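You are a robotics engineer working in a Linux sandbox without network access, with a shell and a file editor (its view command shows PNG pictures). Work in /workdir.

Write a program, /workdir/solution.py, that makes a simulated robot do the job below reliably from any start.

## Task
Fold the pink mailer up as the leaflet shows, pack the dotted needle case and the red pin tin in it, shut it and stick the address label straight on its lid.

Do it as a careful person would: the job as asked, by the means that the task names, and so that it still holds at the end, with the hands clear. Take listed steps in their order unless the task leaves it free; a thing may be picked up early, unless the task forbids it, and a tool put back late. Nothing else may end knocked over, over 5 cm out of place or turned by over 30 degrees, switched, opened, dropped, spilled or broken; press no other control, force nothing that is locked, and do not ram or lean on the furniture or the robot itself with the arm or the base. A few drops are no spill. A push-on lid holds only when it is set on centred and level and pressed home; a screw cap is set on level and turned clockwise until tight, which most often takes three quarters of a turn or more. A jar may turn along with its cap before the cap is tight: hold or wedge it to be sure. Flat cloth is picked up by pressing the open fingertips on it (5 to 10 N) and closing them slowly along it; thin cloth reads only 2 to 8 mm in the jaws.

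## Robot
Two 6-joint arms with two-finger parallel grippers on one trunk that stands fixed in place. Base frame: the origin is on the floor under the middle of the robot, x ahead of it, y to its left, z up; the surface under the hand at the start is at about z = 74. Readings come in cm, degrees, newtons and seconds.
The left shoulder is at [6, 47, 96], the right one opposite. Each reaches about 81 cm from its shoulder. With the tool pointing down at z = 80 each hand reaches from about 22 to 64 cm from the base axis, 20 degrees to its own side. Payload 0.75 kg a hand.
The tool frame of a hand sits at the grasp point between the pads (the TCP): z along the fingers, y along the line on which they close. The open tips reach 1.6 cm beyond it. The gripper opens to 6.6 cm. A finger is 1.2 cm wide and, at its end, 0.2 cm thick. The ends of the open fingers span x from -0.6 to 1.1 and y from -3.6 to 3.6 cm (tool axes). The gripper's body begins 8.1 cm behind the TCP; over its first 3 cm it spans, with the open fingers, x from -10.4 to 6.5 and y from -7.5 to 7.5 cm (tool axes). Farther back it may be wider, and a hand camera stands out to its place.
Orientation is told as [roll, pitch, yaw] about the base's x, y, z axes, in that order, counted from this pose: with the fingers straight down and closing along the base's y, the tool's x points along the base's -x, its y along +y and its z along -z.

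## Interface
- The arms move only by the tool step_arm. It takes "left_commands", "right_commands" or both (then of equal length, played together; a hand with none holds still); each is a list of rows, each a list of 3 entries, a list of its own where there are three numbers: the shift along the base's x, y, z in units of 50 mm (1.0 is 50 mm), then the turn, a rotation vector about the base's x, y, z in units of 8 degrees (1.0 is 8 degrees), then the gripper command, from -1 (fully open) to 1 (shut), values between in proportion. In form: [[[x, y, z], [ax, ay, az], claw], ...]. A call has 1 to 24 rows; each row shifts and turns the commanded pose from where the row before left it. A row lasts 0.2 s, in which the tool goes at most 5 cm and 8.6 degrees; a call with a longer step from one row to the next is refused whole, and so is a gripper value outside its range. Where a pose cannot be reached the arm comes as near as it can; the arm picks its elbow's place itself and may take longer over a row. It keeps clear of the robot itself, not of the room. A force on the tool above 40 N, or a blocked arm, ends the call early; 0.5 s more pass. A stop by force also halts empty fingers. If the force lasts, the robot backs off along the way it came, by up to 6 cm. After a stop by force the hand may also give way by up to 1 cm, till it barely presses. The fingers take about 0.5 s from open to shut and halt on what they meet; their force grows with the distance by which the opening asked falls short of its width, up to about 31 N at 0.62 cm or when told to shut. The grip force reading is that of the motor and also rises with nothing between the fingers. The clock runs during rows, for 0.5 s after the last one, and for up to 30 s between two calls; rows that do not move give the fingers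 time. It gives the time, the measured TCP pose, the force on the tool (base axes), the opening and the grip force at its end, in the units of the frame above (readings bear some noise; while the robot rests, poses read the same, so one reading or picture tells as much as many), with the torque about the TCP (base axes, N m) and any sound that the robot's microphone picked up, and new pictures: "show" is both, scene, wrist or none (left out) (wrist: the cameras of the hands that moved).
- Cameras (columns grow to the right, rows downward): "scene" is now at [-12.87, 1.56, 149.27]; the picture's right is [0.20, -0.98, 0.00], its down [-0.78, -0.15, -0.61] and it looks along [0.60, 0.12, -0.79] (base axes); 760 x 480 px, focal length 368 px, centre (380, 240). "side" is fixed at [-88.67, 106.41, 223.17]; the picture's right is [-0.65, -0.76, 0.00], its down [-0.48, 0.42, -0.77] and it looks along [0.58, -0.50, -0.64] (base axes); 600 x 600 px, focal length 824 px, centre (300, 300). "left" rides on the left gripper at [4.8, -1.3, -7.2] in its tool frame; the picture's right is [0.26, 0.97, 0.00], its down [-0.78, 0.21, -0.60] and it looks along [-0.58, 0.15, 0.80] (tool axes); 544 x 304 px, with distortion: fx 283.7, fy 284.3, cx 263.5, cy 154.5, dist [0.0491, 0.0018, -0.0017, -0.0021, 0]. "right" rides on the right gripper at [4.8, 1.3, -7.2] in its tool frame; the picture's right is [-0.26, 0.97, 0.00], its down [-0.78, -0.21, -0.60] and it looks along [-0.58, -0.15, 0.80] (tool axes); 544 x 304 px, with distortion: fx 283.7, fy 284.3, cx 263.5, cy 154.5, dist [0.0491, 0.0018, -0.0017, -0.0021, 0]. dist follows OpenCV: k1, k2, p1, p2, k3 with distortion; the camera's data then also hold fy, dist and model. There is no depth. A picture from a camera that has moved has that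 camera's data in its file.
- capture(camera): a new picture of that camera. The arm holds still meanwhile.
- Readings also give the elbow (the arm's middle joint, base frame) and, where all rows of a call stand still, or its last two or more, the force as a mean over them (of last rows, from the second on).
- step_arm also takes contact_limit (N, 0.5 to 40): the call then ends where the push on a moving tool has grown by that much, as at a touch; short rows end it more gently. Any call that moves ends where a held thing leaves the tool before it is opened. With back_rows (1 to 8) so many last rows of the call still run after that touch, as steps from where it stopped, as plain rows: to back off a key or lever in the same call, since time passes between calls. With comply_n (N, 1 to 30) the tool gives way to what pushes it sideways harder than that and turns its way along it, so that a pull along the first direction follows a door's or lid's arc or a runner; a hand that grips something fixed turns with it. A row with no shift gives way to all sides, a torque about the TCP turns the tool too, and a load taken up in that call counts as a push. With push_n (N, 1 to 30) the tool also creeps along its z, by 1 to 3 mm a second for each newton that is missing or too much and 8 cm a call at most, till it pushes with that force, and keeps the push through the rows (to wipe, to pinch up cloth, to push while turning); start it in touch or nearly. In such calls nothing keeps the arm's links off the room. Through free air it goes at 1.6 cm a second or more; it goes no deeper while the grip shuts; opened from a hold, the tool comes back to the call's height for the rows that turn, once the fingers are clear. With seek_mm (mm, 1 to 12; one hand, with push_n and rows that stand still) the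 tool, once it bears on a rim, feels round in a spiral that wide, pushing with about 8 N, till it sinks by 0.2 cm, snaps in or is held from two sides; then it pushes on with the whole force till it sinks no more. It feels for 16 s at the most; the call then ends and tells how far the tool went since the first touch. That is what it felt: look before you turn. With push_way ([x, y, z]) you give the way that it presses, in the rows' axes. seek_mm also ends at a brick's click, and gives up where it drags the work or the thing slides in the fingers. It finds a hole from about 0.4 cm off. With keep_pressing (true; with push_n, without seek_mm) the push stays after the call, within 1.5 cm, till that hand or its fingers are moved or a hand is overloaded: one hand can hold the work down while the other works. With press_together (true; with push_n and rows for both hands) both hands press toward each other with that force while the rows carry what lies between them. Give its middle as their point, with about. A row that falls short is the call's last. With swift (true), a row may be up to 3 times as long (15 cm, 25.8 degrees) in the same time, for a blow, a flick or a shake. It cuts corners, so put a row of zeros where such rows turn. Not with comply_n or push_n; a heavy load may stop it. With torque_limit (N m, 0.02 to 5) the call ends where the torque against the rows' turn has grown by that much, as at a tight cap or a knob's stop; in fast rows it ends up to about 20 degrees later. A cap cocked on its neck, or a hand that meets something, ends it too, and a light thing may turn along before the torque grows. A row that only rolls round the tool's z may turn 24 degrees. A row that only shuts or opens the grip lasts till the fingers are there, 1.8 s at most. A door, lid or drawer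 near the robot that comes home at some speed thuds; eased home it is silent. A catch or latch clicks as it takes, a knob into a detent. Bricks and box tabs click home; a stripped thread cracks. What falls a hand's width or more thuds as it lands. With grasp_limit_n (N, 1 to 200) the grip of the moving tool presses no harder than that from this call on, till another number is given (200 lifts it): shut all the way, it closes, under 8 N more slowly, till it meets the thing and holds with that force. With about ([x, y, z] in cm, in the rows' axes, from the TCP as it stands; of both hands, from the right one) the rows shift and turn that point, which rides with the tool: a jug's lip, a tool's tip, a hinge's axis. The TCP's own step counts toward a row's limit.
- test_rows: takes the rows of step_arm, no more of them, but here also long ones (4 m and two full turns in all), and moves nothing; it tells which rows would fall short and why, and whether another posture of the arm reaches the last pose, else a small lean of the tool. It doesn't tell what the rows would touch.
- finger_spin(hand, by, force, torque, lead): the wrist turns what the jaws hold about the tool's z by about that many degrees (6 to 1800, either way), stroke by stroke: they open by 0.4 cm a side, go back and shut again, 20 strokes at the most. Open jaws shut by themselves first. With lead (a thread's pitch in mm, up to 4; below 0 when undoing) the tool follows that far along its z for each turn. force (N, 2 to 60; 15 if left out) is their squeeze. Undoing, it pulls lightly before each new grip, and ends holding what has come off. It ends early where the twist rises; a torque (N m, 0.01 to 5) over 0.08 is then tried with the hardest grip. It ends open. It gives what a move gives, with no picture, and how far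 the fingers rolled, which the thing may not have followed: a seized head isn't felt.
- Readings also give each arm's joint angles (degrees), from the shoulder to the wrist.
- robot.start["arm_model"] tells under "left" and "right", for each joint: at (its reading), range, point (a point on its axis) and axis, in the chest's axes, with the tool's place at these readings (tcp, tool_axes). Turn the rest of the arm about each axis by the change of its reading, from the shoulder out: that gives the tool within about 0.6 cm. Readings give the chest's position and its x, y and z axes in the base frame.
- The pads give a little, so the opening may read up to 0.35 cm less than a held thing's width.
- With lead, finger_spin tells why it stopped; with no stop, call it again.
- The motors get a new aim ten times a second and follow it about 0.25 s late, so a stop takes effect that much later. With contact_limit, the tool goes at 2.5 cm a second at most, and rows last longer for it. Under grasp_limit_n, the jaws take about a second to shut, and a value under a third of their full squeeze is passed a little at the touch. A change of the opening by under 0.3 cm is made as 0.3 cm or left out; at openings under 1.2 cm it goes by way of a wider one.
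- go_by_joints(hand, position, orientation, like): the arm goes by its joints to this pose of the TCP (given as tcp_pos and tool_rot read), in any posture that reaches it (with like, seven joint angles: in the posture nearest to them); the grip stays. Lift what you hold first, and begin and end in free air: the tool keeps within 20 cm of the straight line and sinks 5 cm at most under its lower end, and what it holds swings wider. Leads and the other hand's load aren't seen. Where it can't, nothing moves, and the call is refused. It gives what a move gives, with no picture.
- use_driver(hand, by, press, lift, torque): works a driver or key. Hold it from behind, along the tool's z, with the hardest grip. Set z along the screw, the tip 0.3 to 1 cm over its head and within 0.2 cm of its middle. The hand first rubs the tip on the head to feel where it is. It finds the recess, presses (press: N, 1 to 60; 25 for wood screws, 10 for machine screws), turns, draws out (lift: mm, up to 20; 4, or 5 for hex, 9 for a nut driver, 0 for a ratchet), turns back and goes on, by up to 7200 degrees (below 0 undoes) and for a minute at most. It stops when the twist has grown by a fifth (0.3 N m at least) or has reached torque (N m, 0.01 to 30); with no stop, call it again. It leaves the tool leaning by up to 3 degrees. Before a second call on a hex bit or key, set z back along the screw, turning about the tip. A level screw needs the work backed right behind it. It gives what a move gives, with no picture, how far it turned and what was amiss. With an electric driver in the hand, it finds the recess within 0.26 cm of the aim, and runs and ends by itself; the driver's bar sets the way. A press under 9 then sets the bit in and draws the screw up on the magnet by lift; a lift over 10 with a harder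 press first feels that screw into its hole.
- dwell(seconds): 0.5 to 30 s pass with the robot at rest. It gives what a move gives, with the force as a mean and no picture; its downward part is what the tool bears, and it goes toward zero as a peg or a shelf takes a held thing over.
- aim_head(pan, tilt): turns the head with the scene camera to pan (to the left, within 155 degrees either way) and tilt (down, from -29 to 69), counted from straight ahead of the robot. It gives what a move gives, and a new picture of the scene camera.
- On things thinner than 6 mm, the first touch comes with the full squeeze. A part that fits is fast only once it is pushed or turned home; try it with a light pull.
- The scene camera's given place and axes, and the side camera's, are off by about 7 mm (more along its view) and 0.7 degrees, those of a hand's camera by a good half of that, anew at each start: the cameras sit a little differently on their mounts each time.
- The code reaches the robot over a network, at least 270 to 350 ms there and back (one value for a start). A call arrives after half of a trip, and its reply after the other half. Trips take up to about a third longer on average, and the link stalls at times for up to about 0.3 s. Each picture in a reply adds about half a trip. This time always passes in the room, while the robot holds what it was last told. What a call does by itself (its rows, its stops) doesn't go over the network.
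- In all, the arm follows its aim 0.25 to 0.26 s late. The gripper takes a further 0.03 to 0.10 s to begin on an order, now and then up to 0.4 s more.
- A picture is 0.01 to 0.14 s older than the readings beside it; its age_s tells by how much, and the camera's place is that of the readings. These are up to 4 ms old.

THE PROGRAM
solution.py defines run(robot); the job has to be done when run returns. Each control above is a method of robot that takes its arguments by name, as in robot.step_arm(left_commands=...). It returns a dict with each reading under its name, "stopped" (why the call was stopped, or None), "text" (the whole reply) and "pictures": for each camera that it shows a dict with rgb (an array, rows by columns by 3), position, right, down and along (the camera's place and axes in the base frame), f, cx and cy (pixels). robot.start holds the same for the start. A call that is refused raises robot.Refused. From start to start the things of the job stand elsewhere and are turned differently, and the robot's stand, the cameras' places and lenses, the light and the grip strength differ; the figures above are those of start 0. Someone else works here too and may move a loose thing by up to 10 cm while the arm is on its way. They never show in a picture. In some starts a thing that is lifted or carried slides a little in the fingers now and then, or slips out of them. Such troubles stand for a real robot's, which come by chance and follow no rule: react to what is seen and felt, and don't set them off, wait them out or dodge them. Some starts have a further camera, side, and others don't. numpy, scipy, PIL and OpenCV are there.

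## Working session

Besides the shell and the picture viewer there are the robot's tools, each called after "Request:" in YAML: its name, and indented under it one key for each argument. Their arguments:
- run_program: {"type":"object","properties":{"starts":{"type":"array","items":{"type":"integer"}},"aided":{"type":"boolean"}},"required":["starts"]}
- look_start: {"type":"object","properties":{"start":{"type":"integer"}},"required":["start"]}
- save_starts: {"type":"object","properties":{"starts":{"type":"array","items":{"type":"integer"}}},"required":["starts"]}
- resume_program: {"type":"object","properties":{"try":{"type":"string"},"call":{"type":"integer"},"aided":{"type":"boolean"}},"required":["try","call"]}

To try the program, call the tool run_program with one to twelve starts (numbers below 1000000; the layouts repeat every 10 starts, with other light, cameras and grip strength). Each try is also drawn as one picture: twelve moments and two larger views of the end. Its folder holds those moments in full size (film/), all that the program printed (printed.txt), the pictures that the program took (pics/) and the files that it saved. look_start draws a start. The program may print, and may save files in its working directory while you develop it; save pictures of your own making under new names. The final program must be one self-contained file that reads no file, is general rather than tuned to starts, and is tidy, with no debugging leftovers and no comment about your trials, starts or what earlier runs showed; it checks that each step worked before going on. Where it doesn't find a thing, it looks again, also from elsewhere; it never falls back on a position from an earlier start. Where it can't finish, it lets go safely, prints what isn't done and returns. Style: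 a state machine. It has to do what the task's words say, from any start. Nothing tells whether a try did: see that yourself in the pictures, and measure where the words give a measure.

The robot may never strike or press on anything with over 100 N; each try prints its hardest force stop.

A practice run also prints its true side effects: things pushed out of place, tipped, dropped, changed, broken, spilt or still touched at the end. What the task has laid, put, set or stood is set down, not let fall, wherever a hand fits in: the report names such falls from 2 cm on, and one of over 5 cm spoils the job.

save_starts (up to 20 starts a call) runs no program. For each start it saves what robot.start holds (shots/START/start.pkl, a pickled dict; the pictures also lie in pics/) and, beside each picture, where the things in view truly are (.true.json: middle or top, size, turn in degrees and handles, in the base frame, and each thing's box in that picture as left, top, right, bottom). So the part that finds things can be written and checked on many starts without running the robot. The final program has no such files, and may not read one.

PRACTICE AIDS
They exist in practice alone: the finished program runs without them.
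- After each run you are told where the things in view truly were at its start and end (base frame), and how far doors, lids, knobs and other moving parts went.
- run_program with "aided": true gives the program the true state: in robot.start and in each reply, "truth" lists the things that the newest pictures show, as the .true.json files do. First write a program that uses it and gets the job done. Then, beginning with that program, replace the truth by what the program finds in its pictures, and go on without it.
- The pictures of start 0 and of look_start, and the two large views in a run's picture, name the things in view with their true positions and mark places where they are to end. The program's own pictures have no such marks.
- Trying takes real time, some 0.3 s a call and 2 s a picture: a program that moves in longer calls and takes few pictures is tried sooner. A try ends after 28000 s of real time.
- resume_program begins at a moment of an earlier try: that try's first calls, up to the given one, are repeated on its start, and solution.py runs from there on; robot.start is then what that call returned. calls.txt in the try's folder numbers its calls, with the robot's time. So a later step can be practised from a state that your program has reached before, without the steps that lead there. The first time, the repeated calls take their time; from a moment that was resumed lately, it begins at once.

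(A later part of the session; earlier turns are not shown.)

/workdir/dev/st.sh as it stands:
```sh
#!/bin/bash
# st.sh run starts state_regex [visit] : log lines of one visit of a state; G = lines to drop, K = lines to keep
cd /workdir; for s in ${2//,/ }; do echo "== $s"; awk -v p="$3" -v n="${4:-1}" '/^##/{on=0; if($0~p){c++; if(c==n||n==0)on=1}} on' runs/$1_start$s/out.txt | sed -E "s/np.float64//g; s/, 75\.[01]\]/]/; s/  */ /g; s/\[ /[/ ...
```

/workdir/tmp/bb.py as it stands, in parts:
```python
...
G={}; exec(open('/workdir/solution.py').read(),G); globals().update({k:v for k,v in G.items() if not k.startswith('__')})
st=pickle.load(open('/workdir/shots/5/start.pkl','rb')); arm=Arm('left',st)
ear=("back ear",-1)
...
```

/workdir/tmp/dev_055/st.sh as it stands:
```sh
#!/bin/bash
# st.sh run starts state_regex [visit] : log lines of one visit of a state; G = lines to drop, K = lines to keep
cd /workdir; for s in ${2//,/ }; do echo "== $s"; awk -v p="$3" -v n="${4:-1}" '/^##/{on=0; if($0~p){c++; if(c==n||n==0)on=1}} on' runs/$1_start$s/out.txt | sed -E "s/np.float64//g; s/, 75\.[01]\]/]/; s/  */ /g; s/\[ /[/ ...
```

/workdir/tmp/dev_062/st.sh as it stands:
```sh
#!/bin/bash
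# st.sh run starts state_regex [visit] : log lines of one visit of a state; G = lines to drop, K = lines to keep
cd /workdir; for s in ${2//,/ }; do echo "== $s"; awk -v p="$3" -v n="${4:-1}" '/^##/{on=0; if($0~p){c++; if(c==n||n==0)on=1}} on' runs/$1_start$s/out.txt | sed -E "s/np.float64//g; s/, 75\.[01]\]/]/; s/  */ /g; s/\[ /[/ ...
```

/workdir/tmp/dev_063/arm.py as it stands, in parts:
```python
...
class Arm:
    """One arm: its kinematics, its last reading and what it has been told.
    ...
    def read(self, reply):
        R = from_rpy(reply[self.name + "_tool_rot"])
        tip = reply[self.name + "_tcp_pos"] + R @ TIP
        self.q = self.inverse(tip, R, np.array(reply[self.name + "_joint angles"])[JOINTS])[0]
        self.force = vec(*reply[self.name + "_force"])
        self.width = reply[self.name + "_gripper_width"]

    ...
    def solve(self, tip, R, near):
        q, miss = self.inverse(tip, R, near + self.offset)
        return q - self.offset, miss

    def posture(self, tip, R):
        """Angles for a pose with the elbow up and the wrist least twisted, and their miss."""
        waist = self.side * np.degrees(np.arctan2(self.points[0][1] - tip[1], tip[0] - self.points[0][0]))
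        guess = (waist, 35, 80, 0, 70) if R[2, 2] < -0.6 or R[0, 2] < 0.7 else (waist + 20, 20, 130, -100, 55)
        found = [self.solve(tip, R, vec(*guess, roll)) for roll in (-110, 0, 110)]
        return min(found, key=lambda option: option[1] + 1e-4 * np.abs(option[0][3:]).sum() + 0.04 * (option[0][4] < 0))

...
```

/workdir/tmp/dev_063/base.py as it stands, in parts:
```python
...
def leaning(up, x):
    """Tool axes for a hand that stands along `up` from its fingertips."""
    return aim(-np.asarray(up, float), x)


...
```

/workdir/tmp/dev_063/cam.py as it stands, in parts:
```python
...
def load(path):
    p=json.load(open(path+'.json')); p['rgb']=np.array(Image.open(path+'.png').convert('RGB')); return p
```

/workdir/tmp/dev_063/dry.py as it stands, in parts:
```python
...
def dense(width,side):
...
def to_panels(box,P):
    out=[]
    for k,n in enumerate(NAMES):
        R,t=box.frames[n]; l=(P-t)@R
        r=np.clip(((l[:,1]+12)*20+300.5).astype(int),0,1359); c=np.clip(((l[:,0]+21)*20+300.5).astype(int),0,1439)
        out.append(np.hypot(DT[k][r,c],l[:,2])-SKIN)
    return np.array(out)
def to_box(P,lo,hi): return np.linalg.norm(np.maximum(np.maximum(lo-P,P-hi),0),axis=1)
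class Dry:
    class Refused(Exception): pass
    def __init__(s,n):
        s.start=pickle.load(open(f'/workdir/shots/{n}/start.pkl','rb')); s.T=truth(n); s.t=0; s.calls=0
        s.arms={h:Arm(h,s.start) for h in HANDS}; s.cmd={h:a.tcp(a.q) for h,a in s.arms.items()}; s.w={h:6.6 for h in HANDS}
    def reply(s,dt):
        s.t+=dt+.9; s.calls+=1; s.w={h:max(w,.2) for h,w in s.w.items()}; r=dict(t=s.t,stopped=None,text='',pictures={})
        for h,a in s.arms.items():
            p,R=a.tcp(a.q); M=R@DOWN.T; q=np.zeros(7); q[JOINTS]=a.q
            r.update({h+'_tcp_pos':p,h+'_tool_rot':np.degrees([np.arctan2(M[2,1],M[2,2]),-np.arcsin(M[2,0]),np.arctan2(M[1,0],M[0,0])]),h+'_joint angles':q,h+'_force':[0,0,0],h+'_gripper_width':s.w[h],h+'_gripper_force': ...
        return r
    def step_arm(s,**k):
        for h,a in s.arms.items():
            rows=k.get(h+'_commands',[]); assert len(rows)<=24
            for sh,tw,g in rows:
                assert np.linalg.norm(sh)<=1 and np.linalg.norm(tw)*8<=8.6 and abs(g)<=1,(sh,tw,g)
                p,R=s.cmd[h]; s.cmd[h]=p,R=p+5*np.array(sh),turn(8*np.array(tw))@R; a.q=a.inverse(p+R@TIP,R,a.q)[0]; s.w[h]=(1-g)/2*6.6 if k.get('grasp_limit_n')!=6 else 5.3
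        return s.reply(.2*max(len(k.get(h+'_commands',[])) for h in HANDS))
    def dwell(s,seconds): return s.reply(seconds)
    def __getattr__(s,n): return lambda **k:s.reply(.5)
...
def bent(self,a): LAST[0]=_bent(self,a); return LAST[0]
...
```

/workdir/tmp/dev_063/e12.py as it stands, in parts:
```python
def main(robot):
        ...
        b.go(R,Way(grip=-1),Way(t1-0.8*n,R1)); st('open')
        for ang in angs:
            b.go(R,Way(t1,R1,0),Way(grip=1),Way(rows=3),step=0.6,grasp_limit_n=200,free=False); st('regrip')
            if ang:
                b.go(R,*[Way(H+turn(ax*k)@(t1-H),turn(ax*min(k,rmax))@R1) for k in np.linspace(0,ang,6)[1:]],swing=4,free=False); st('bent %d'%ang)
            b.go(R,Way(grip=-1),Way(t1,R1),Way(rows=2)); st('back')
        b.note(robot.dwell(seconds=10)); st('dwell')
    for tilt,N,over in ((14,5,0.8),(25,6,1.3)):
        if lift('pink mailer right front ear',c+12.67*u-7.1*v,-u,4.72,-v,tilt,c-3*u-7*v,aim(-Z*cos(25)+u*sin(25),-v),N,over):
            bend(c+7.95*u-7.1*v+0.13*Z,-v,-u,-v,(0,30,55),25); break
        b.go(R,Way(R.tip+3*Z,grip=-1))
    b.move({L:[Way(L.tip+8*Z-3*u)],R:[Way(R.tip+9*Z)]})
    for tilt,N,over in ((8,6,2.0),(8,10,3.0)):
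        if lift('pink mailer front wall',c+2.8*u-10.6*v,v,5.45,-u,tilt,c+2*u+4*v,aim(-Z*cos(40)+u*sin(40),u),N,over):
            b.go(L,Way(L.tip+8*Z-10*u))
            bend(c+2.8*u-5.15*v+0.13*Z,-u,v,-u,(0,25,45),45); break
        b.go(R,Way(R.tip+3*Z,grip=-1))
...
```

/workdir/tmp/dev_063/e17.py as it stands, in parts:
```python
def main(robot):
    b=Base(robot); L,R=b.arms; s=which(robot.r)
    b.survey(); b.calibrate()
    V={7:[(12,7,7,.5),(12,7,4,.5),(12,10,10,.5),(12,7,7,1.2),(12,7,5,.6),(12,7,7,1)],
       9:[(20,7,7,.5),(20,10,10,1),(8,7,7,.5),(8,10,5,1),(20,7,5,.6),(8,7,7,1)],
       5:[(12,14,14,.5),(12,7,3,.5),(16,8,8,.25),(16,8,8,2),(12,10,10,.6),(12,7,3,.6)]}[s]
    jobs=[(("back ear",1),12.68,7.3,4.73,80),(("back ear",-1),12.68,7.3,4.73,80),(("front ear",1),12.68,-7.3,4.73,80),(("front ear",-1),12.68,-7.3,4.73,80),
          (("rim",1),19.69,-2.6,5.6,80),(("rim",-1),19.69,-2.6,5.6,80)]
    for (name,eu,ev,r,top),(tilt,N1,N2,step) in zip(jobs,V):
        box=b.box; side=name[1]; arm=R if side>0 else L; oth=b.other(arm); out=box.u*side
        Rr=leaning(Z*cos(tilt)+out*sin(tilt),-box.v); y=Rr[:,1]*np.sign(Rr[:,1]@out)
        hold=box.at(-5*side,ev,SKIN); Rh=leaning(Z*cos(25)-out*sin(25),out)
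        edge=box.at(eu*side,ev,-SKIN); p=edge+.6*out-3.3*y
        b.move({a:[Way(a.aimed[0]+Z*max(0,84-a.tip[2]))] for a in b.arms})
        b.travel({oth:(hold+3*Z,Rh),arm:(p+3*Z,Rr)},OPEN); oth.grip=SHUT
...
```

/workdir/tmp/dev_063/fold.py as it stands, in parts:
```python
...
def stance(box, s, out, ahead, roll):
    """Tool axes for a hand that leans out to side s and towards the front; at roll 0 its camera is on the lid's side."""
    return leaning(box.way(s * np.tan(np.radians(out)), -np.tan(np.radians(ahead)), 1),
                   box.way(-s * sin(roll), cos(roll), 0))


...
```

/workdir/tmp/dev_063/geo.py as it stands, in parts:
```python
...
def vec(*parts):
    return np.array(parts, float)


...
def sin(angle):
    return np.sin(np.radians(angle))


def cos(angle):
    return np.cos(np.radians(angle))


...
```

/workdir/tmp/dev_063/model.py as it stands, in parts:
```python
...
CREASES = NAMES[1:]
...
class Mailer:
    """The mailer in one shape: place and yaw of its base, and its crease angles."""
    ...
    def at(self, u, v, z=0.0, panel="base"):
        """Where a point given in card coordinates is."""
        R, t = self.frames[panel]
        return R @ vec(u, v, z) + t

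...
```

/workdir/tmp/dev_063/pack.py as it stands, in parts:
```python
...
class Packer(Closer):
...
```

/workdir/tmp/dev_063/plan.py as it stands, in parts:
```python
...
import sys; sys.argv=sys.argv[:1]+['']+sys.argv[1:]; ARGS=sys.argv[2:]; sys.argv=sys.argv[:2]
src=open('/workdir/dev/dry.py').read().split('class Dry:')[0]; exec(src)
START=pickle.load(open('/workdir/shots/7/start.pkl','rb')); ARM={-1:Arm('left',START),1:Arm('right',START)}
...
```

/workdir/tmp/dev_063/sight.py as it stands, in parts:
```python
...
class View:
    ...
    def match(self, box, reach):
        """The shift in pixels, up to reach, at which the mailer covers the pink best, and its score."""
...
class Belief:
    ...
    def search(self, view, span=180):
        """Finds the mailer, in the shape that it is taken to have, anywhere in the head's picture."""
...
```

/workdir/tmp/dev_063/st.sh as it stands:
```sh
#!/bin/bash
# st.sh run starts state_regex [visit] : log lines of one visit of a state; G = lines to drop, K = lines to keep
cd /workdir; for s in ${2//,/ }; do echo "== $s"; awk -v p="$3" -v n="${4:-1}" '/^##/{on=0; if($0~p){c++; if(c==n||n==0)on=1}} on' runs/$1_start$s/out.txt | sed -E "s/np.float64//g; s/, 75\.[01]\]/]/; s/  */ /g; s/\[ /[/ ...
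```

```bash
cd /workdir; python3 - <<'P'
import re,glob
for f in sorted(glob.glob('runs/06[24]_start*/out.txt')):
    st='';out=[]
    for l in open(f):
        if l.startswith('##'): st=' '.join(l.split()[1:-4])
        m=re.match(r'\s+n \d+ t \d+ \[\s*([-\d.]+)\s+([-\d.]+)\s+[-\d.]+\s*\] ([-\d.]+)',l)
        if m and re.search('centre|pin tin|wing|tuck|shut|smooth',st): out.append(f"{st.split()[-1][:3] if 'the' in st else st}:{float(m[1]):.1f},{float(m[2]):.0f},{float(m[3]):.0f}")
    print(f[5:16],' '.join(out))
P
grep -h "would\|STOP" runs/06[24]_start*/out.txt | sed -E 's/^ +! [0-9]+ //' | cut -c1-170 | sort | uniq -c | sort -rn | head -20
```

```text
062_start30 box:35.4,-2,-91 tin:35.3,-2,-91 win:35.3,-2,-90 win:35.6,-2,-90 win:35.4,-2,-89 lid:35.6,-2,-88 lab:35.6,-2,-88
062_start31 box:35.4,-1,-90 tin:35.4,-1,-90 win:35.4,-1,-90 win:35.5,-1,-89 win:35.3,-1,-90 lid:35.5,-1,-89 lab:35.5,-1,-88
062_start32 box:35.4,-1,-90 tin:35.5,-1,-90 win:35.5,-2,-89 win:35.6,-2,-89 win:35.5,-1,-88 lid:36.7,-1,-81 tuc:38.5,-4,-74 tuc:41.0,-7,-70 tuc:44.2,-10,-66 tuc:47.8,-12,-62 tuc:48.6,-12,-62
062_start33 box:35.8,-1,-90 tin:35.8,-1,-90 win:35.8,-1,-89 win:36.0,-2,-89 win:35.6,-2,-89 lid:36.4,-1,-84 tuc:37.7,-4,-77 tuc:39.6,-7,-71 tuc:42.3,-10,-66 tuc:42.1,-10,-60
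062_start34 tin:36.7,-0,-91 tin:36.6,-0,-91 win:36.6,-0,-89 win:36.8,-0,-89 win:36.7,-0,-89 lid:37.0,-0,-88 lab:36.9,-0,-87
062_start35 
062_start36 box:35.4,-2,-90 tin:35.4,-2,-91 win:35.3,-2,-89 win:35.5,-2,-89 win:35.2,-2,-88 lid:35.5,-2,-87 lab:35.5,-2,-88
062_start37 tin:35.5,0,-107 win:35.3,-0,-106 win:35.5,-0,-107 win:35.5,0,-107 lid:36.1,0,-103 lab:36.2,0,-103
062_start38 box:35.8,-1,-91 tin:35.8,-1,-91 win:35.7,-1,-90 win:36.1,-1,-89 win:35.9,-2,-89 lid:36.1,-2,-88 lab:36.1,-2,-88
062_start39 
064_start40 
064_start41 box:35.6,-1,-90 tin:35.6,-1,-90 win:35.7,-1,-89 win:35.8,-1,-89 win:35.5,-1,-89 lid:34.7,-1,-94 lab:34.7,-1,-94
064_start42 box:35.4,-1,-90 tin:35.4,-1,-90 win:35.4,-1,-89 win:35.5,-2,-89 win:35.1,-2,-89 tuc:34.4,-2,-93 win:33.4,-2,-94 lid:33.3,-3,-95
064_start43 box:35.5,-1,-90 tin:35.8,-1,-90 win:35.9,-1,-90 win:36.0,-1,-89 win:35.8,-1,-89 lid:35.8,-1,-90 lab:35.8,-1,-90
064_start44 box:35.5,-1,-90 tin:35.5,-1,-90 win:35.4,-1,-89 win:35.4,1,-87 win:36.0,-1,-89 win:36.0,-1,-90 tuc:36.0,-1,-90 tuc:36.0,-1,-90 tuc:36.0,-1,-90 tuc:36.0,-1,-90 tuc:36.0,-1,-90 tuc:36.0,-1,-90
064_start45 
064_start46 tin:34.8,-1,-92 win:34.7,-1,-91 win:34.8,-1,-91
064_start47 
064_start48 tin:35.3,-1,-93 win:35.3,-1,-92 win:35.6,-1,-92 win:35.3,-1,-92 lid:36.5,-1,-85 tuc:36.7,-1,-84 win:36.7,-1,-85 lid:36.7,-1,-85 lab:36.7,-1,-86
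064_start49 box:35.5,-1,-90 tin:35.4,-1,-90 win:35.4,-1,-90 win:35.4,-1,-90 win:35.1,-1,-91 lid:34.9,-1,-92 lab:34.9,-1,-92
064_start50 box:35.3,-1,-91 tin:36.3,-1,-96 win:36.3,-1,-95 win:36.5,-1,-95 win:36.1,-1,-96
064_start51 box:35.7,-1,-90 tin:35.8,-1,-90 win:35.7,-1,-89 win:37.7,-3,-78 win:35.7,-1,-89 win:35.8,-2,-89 win:35.5,-2,-89 lid:35.3,-2,-90 lab:35.4,-2,-90
     24 right hand out of reach, approached as far as the arm can: row 1 (row 1: the arm would meet the robot's body; short by 2.9 cm and 0.0 degrees)
     22 right hand out of reach, approached as far as the arm can: row 1 (row 1: the arm would meet the robot's body; short by 2.8 cm and 0.0 degrees)
     16 right hand out of reach, approached as far as the arm can: row 1 (row 1: the arm would meet the robot's body; short by 3.0 cm and 0.0 degrees)
     15 right hand out of reach, approached as far as the arm can: row 1 (row 1: the arm would meet the robot's body; short by 2.7 cm and 0.0 degrees)
     11 right hand out of reach, approached as far as the arm can: row 1 (row 1: the arm would meet the robot's body; short by 2.6 cm and 0.0 degrees)
      9 left hand out of reach, approached as far as the arm can: row 1 (row 1: the arm would meet the other arm; short by 1.7 cm and 7.0 degrees)
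      7 right hand out of reach, approached as far as the arm can: row 1 (row 1: the arm would meet the other arm; short by 0.6 cm and 1.0 degrees)
      6 right hand out of reach, approached as far as the arm can: row 1 (row 1: the arm would meet the other arm; short by 0.5 cm and 1.0 degrees)
      6 left hand out of reach, approached as far as the arm can: row 1 (row 1: the arm would meet the other arm; short by 1.8 cm and 7.0 degrees)
      5 left hand out of reach, approached as far as the arm can: row 1 (row 1: the arm would meet the other arm; short by 0.7 cm and 5.0 degrees)
      4 right hand out of reach, approached as far as the arm can: row 1 (row 1: the arm would meet the robot's body; short by 2.5 cm and 0.0 degrees)
      4 right hand out of reach, approached as far as the arm can: row 1 (row 1: the arm would meet the robot's body; short by 0.8 cm and 5.0 degrees)
      4 right hand out of reach, approached as far as the arm can: row 1 (row 1: the arm would meet the robot's body; short by 0.6 cm and 1.0 degrees)
      4 right hand out of reach, approached as far as the arm can: row 1 (row 1: the arm would meet the other arm; short by 0.7 cm and 2.0 degrees)
      4 right hand out of reach, approached as far as the arm can: row 1 (row 1: the arm would meet the other arm; short by 0.6 cm and 2.0 degrees)
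      4 left hand out of reach, approached as far as the arm can: row 1 (row 1: the arm would meet the other arm; short by 1.4 cm and 6.0 degrees)
      3 right hand out of reach, approached as far as the arm can: row 1 (row 1: the arm would meet the robot's body; short by 3.1 cm and 0.0 degrees)
      3 right hand out of reach, approached as far as the arm can: row 1 (row 1: the arm would meet the robot's body; short by 0.7 cm and 5.0 degrees)
      3 right hand out of reach, approached as far as the arm can: row 1 (row 1: the arm would meet the other arm; short by 0.4 cm and 1.0 degrees)
      3 STOP out of reach | M[29.9, 0.1, 75.0]-106/0 BW=90 FW=90 LFE=89 LIW=88 LLW=91 LOW=90 LWT=91 L=35 RLW=90 RWT=93 TF=65
```

```bash
cd /workdir; cp -r dev tmp/dev_064; cat > tmp/t1.py <<'P'
import sys,pickle,numpy as np
from scipy.spatial import cKDTree
sys.argv=['x','']
src=open('/workdir/dev/dry.py').read(); exec(src[:src.index('class Dry')])
st=pickle.load(open('/workdir/shots/5/start.pkl','rb')); L,Rt=Arm('left',st),Arm('right',st)
ang=dict.fromkeys(CREASES,0.); ang.update({'front':90,'back':90})
for s in (-1,1): ang.update({('outer',s):90,('rim',s):79,('inner',s):101,('back ear',s):90,('front ear',s):90,('wing',s):76})
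box=Mailer(vec(35.5,-1.5,75.04),-90,[ang[c] for c in CREASES])
def body(arm,tip,R,w):
    p,K=dense(w,arm.side); return tip+p@R.T,K
hl,KL=body(L,box.at(-7.96,-0.8,3.3),stance(box,-1,0,30,0),1)
for u,sl,cam in ((2.5,15,1),(3.2,22,1),(3.6,25,1),(2.5,15,-1),(2.5,5,-1)):
    q=None;rows=[]
    for k in np.linspace(0,1,7):
        b=box.bent({'lid':-49*k,'tuck':122*k}); R=b.frames['tuck'][0]; tip=b.at(u,21.9,0,'tuck'); A=leaning(R@vec(sin(sl),cos(sl),0),cam*R[:,0])
        q,miss=Rt.posture(tip,A) if q is None else Rt.solve(tip,A,q)
        p,K=body(Rt,tip,A,.2); d,i=cKDTree(hl).query(p); j=d.argmin(); m=K!='tip'
        rows.append(f'{d.min():.1f}{K[j][:2]}/{KL[i[j]][:2]} m{miss:.1f} q{q[3]:.0f},{q[4]:.0f},{q[5]:.0f}')
    print(u,sl,cam,' | '.join(rows[::2]))
# label exit
blocks=[(vec(-30,-70,70),vec(18,70,83.3))]
ls=Packer.label_stance
for bx in (33.3,34.7,35.5):
    tip=vec(bx-2.3,-3.8,75.04+5.6+.6)
    for name,ends in (('old',((0.35,0,34),(1.4,1.8,42))),('new',((0.35,0,34),(0.9,0.5,44),(1.7,1.8,52)))):
        c=[]
        for a,b in zip(ends,ends[1:]):
            for k in np.linspace(0,1,5):
                up,back,dip=np.array(a)*(1-k)+np.array(b)*k
                c.append(to_box(body(Rt,tip+up*Z-back*X,ls(X,dip),.9)[0],*blocks[0]).min())
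        print(bx,name,np.round(c,1))
P
python3 tmp/t1.py
```

```text
2.5 15 1 9.7ti/ra m0.0 q11,70,-45 | 8.0ra/ra m0.0 q-13,45,-33 | 3.2ra/ra m0.0 q-67,32,13 | 0.4d4/ra m0.0 q-115,49,56
3.2 22 1 10.0ti/ra m0.0 q18,61,-52 | 8.8ra/ra m0.0 q-6,35,-41 | 4.9ra/ra m0.0 q-78,22,23 | 0.2d4/ra m0.0 q-129,46,67
3.6 25 1 10.1ti/ra m0.0 q21,58,-55 | 9.3ra/ra m0.0 q-1,31,-46 | 5.8ra/ra m0.0 q-87,18,31 | 0.6d4/ra m0.0 q-136,45,72
2.5 15 -1 9.7ti/ra m0.0 q11,69,134 | 8.1ra/ra m0.0 q-13,44,147 | 3.8ra/ra m2.4 q-52,33,174 | 4.2wr/ra m10.1 q-69,44,174
2.5 5 -1 9.7ti/ra m0.0 q3,82,139 | 7.5ra/ra m0.0 q-20,58,153 | 2.4ra/ra m2.1 q-51,48,174 | 1.6wr/ra m11.2 q-71,62,174
33.3 old [0.  0.  0.  0.  0.3]
33.3 new [0.  0.  0.  0.2 0.4 0.4 0.8 1.4 2.  2.7]
34.7 old [0.3 0.  0.3 0.3 0.5]
34.7 new [0.3 0.2 0.3 1.  1.3 1.3 1.7 1.9 2.3 2.8]
35.5 old [1.1 0.6 0.4 0.8 1.1]
35.5 new [1.1 1.  0.9 1.4 2.  2.  2.2 2.4 2.7 3.1]
```

```bash
cd /workdir; X='s/ (LBE|RBE|LFE|RFE|LIW|RIW|LOW|ROW|LWT|RWT|BW|FW)=[-0-9]+//g' W=170 N=22 dev/st.sh 064 42 "stick the label" 1;  X='s/ (LBE|RBE|LFE|RFE|LIW|RIW|LOW|ROW|LWT|RWT|BW|FW)=[-0-9]+//g' W=170 N=14 dev/st.sh 064 44,41 "fold the right wing" 1
```

```text
== 42
## stick the label on n 349 t 1049
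 in hand (array([1.73, -0.45, -0.12]), (-0.5), (0.02), (1.0)) | [32.2, -4.7, 83.7] uvz[2.75 -0.46 8.8] yaw1/35 M[32.9, -2.0]-95
 chord [2.97 2.6 6.54] [-0.44 -4.48 3.17] [0. 0. 0.63] | [32.2, -4.7, 83.7] uvz[2.75 -0.46 8.8] yaw1/35 M[32.9, -2.0]-95
 edge down [-0.1 -1.6 0.8] | [33.7, -4.2, 82.6] uvz[2.12 0.99 7.7] yaw1/29 M[32.9, -2.0]-95
 laid [1.82 -1.42 5.71] [0.5 -2.2 1.6] | [33.2, -4.1, 81.1] uvz[2.07 0.48 6.2] yaw1/5 M[32.9, -2.0]-95
 press [0. 0. -2.] [-1.9 5.7 13.4] | [33.2, -4.2, 81.0] uvz[2.07 0.48 6.1] yaw1/1 M[32.9, -2.1]-95
 ! 357 right hand out of reach, approached as far as the arm can: row 9 (row 9: the arm would meet the robots body; short by 0.4 cm and 2.0 degrees)
 ! 358 right hand out of reach, approached as far as the arm can: row 1 (row 1: the arm would meet the robots body; short by 1.5 cm and 8.0 degrees)
 ! 359 right hand out of reach, approached as far as the arm can: row 1 (row 1: the arm would meet the robots body; short by 0.8 cm and 5.0 degrees)
 ! 360 right hand out of reach, approached as far as the arm can: row 1 (row 1: the arm would meet the robots body; short by 0.7 cm and 5.0 degrees)
 ! 361 right hand out of reach, approached as far as the arm can: row 1 (row 1: the arm would meet the robots body; short by 0.7 cm and 5.0 degrees)
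 ! 362 right hand out of reach, approached as far as the arm can: row 1 (row 1: the arm would meet the robots body; short by 0.8 cm and 5.0 degrees)
 ! 363 right hand out of reach, approached as far as the arm can: row 1 (row 1: the arm would meet the robots body; short by 0.7 cm and 5.0 degrees)
 ! 364 right hand out of reach, approached as far as the arm can: row 1 (row 1: the arm would meet the robots body; short by 0.8 cm and 5.0 degrees)
 ! 365 right hand out of reach, approached as far as the arm can: row 1 (row 1: the arm would meet the robots body; short by 0.8 cm and 5.0 degrees)
 ! 366 right hand out of reach, approached as far as the arm can: row 1 (row 1: the arm would meet the robots body; short by 0.5 cm and 1.0 degrees)
 ! 367 right hand out of reach, approached as far as the arm can: row 1 (row 1: the arm would meet the robots body; short by 0.6 cm and 1.0 degrees)
 ! 368 right hand out of reach, approached as far as the arm can: row 1 (row 1: the arm would meet the robots body; short by 0.6 cm and 1.0 degrees)
 ! 369 right hand out of reach, approached as far as the arm can: row 1 (row 1: the arm would meet the robots body; short by 0.6 cm and 1.0 degrees)
 ! 370 right hand out of reach, approached as far as the arm can: row 1 (row 1: the arm would meet the robots body; short by 0.6 cm and 1.0 degrees)
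 ! 371 right hand out of reach, approached as far as the arm can: row 1 (row 1: the arm would meet the robots body; short by 0.7 cm and 1.0 degrees)
 ! 372 right hand out of reach, approached as far as the arm can: row 1 (row 1: the arm would meet the robots body; short by 0.6 cm and 3.0 degrees)
== 44
## fold the right wing n 257 t 783
 side held 0.85 [-1.1 3.4 10.7] | M[35.6, -1.1]-90 LLW=73
 wing 0.19 | M[35.6, -1.2]-90 LLW=73 RLW=-2
 wing [-0.11 -0.17 -0.2] [-1.3 -1.5 -0.9] 0.19 | M[35.6, -1.2]-90/1 LLW=73 RLW=68
 wing [-0.29 -0.15 -0.18] [-1.9 -3.5 0.7] 0.19 | M[35.6, -1.2]-90/1 LLW=73 L=-2 RLW=128 TF=-11
 tuck 0.18 | M[35.7, -1.3]-90 LLW=73 RLW=73
 tuck [-0.08 -0.17 0.24] [-2.6 -0.9 4.5] 0.19 | M[35.8, -1.3]-89 LLW=73 L=-15 RLW=73 TF=56
 tuck [-0.2 0.2 0.79] [1.9 2.7 6.9] 0.18 | M[35.9, -1.3]-88 LLW=73 L=-38 RLW=73 TF=115
 ! 273 right hand out of reach, approached as far as the arm can: row 2 (row 2: the arm would meet the other arm; short by 0.6 cm and 2.0 degrees)
 ! 274 right hand out of reach, approached as far as the arm can: row 1 (row 1: the arm would meet the other arm; short by 1.3 cm and 4.0 degrees)
 ! 275 right hand out of reach, approached as far as the arm can: row 1 (row 1: the arm would meet the other arm; short by 2.2 cm and 6.0 degrees)
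 ! 276 right hand out of reach, approached as far as the arm can: row 1 (row 1: the arm would meet the other arm; short by 2.5 cm and 8.0 degrees)
 ! 277 right hand out of reach, approached as far as the arm can: row 1 (row 1: the arm would meet the other arm; short by 1.8 cm and 5.0 degrees)
 ! 278 right hand out of reach, approached as far as the arm can: row 1 (row 1: the arm would meet the other arm; short by 1.7 cm and 5.0 degrees)
== 41
## fold the right wing n 268 t 811
 side held 0.84 [-0.7 2.6 10.3] | M[35.7, -1.3]-90 LLW=71
 wing 0.19 | M[35.7, -1.4]-90 LLW=71 RLW=-2
 wing [-0.2 -0.3 -0.3] [-3.6 -2.8 0.3] 0.19 | M[35.7, -1.4]-90/1 LLW=71 RLW=68
 wing [-0.35 -0.24 -0.25] [-2. -1.4 -0.7] 0.19 | M[35.7, -1.4, 75.2]-90/1 LLW=71 L=-2 RLW=127 TF=-9
 tuck 0.19 | M[35.7, -1.5]-90 LLW=71 RLW=71
 tuck [-0.21 -0.21 0.31] [-1.6 -0.7 5.2] 0.19 | M[35.8, -1.5]-89 LLW=71 L=-15 RLW=71 TF=57
 tuck [-0.26 0.11 0.8] [2. 2.3 7.4] 0.19 | M[35.8, -1.5]-89 LLW=71 L=-39 RLW=71 TF=116
 guess 0.99 | M[35.8, -1.5]-89 LLW=71 RLW=71
look 0.99 | M[35.8, -1.5]-89 LLW=71 RLW=71
 n 288 t 867 [35.82 -1.47 74.98] -89.1 {front: 89, back: 92, lid: -14, tuck: 64, Ro: 90, Rr: 77, Ri: 101, Rfe: 90, Rbe: 90, Rw: 70, Lo: 90, Lr: 77, Li: 101, Lfe: 90, Lbe:
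```

```bash
cd /workdir; cat > tmp/t2.py <<'P'
exec(open('/workdir/tmp/t1.py').read().split("hl,KL=")[0])
blocks=[(vec(-30,-70,70),vec(18,70,83.3))]
for hv,hz,ah in ((-.8,3.3,30),(-.8,2.6,28),(-1.8,3.0,26),(-3,3.3,22),(-3.3,2.6,20)):
    hl,KL=body(L,box.at(-7.96,hv,hz),stance(box,-1,0,ah,0),1); m=KL!='tip'; m&=KL!='finger'
    print('holder',hv,hz,ah,'plate',round(to_box(hl,*blocks[0]).min(),1),'card',round(to_panels(box,hl[m]).min(),1))
    for u,sl in ((2.5,15),(2.5,5),(3.6,25),(3.6,32),(3.6,40)):
        q=None;ds=[];cs=[];qs=[]
        for k in np.linspace(0,1,9):
            b=box.bent({'lid':-49*k,'tuck':122*k}); R=b.frames['tuck'][0]; tip=b.at(u,21.9,0,'tuck'); A=leaning(R@vec(sin(sl),cos(sl),0),R[:,0])
            q,miss=Rt.posture(tip,A) if q is None else Rt.solve(tip,A,q)
            p,K=body(Rt,tip,A,.2); ds.append(cKDTree(hl).query(p)[0].min()); cs.append(to_panels(b,p[(K!='tip')&(K!='finger')]).min()); qs.append(q)
        qs=np.array(qs); print('   ',u,sl,'hands',round(min(ds),1),'card',round(min(cs),1),'q5',round(qs[:,4].min()),'dq4',round(np.abs(np.diff(qs[:,3])).max()))
P
python3 tmp/t2.py
```

```text
holder -0.8 3.3 30 plate 1.4 card 0.5
    2.5 15 hands 0.4 card 1.6 q5 32 dq4 24
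    2.5 5 hands 0.3 card 2.5 q5 46 dq4 17
    3.6 25 hands 0.6 card 1.9 q5 16 dq4 43
    3.6 32 hands 1.6 card 1.9 q5 8 dq4 95
    3.6 40 hands 3.8 card 2.0 q5 -45 dq4 99
holder -0.8 2.6 28 plate 1.6 card 0.0
    2.5 15 hands 0.5 card 1.6 q5 32 dq4 24
    2.5 5 hands 0.5 card 2.5 q5 46 dq4 17
    3.6 25 hands 0.6 card 1.9 q5 16 dq4 43
    3.6 32 hands 1.7 card 1.9 q5 8 dq4 95
    3.6 40 hands 3.9 card 2.0 q5 -45 dq4 99
holder -1.8 3.0 26 plate 1.4 card 0.6
    2.5 15 hands 0.3 card 1.6 q5 32 dq4 24
    2.5 5 hands 0.4 card 2.5 q5 46 dq4 17
    3.6 25 hands 0.5 card 1.9 q5 16 dq4 43
    3.6 32 hands 1.6 card 1.9 q5 8 dq4 95
    3.6 40 hands 3.8 card 2.0 q5 -45 dq4 99
holder -3 3.3 22 plate 2.5 card 1.0
    2.5 15 hands 0.3 card 1.6 q5 32 dq4 24
    2.5 5 hands 0.8 card 2.5 q5 46 dq4 17
    3.6 25 hands 0.6 card 1.9 q5 16 dq4 43
    3.6 32 hands 1.7 card 1.9 q5 8 dq4 95
    3.6 40 hands 3.9 card 2.0 q5 -45 dq4 99
holder -3.3 2.6 20 plate 2.3 card 1.0
    2.5 15 hands 0.3 card 1.6 q5 32 dq4 24
    2.5 5 hands 0.7 card 2.5 q5 46 dq4 17
    3.6 25 hands 0.6 card 1.9 q5 16 dq4 43
    3.6 32 hands 1.7 card 1.9 q5 8 dq4 95
    3.6 40 hands 3.9 card 2.0 q5 -45 dq4 99
```

```bash
cd /workdir; for f in runs/0[456]*_start*/out.txt; do awk -v f=$f '/^##/{on=($0~/fold the tuck/)} on&&/tuck [\[0]|press/{print f, $0}' $f; done | sed -E 's/runs\///; s/\/out.txt//; s/ (LBE|RBE|LFE|RFE|LIW|RIW|LOW|ROW|LWT|RWT|BW|FW|LLW|RLW)=[-0-9]+//g; s/  */ /g' | cut -c1-150 | grep -v "062_start3[23]" | head -40
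```

```text
064_start44 press [ 0. 0. -21.55] [ 0.3 0.5 21.7] | M[36.2, -0.9, 75.0]-90/0 L=-14
064_start44 tuck 0.0 | M[36.2, -0.9, 75.0]-90/0 L=-14 TF=60
064_start44 press [ 0. 0. -19.82] [-0.4 1.5 23. ] | M[36.2, -0.9, 75.0]-90/0 L=-14
064_start44 tuck 0.0 | M[36.2, -1.0, 75.0]-90/0 L=-14 TF=60
064_start44 press [ 0. 0. -19.45] [ 0. 2. 21.3] | M[36.2, -1.0, 75.0]-90/0 L=-14
064_start44 tuck 0.0 | M[36.2, -1.0, 75.0]-90/0 L=-14 TF=60
064_start44 press [ 0. 0. -19.75] [ 0.5 1.3 23.5] | M[36.2, -1.0, 75.0]-90/0 L=-14
064_start44 tuck 0.0 | M[36.2, -1.0, 75.1]-90/0 L=-14 TF=60
064_start44 press [ 0. 0. -25.] [-0.1 0.5 25.8] | M[36.2, -1.0, 75.1]-90/1 L=-14
064_start44 tuck 0.0 | M[36.2, -1.0, 75.1]-90/0 L=-14 TF=60
064_start44 press [ 0. 0. -19.52] [-1.3 2.1 22.2] | M[36.2, -1.0, 75.0]-90/0 L=-14
064_start44 tuck 0.0 | M[36.2, -1.0, 75.0]-90/0 L=-14 TF=60
064_start48 press [ 0. 0. -16.8] [-1.3 3.8 23.8] | M[36.7, -1.4, 75.0]-85/0 L=52 TF=51
064_start48 tuck 0.22 | M[36.7, -1.4, 75.1]-85/0 L=64 TF=2
064_start48 tuck [-0.3 -0.1 0.15] [-2.5 -2.7 4.9] 0.19 | M[36.8, -1.4, 75.0]-85/0 L=5 TF=66
064_start48 tuck [-0.41 0.1 0.55] [ 0.5 -0.2 5.2] 0.19 | M[36.8, -1.4, 75.0]-85/0 L=-42 TF=119
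```

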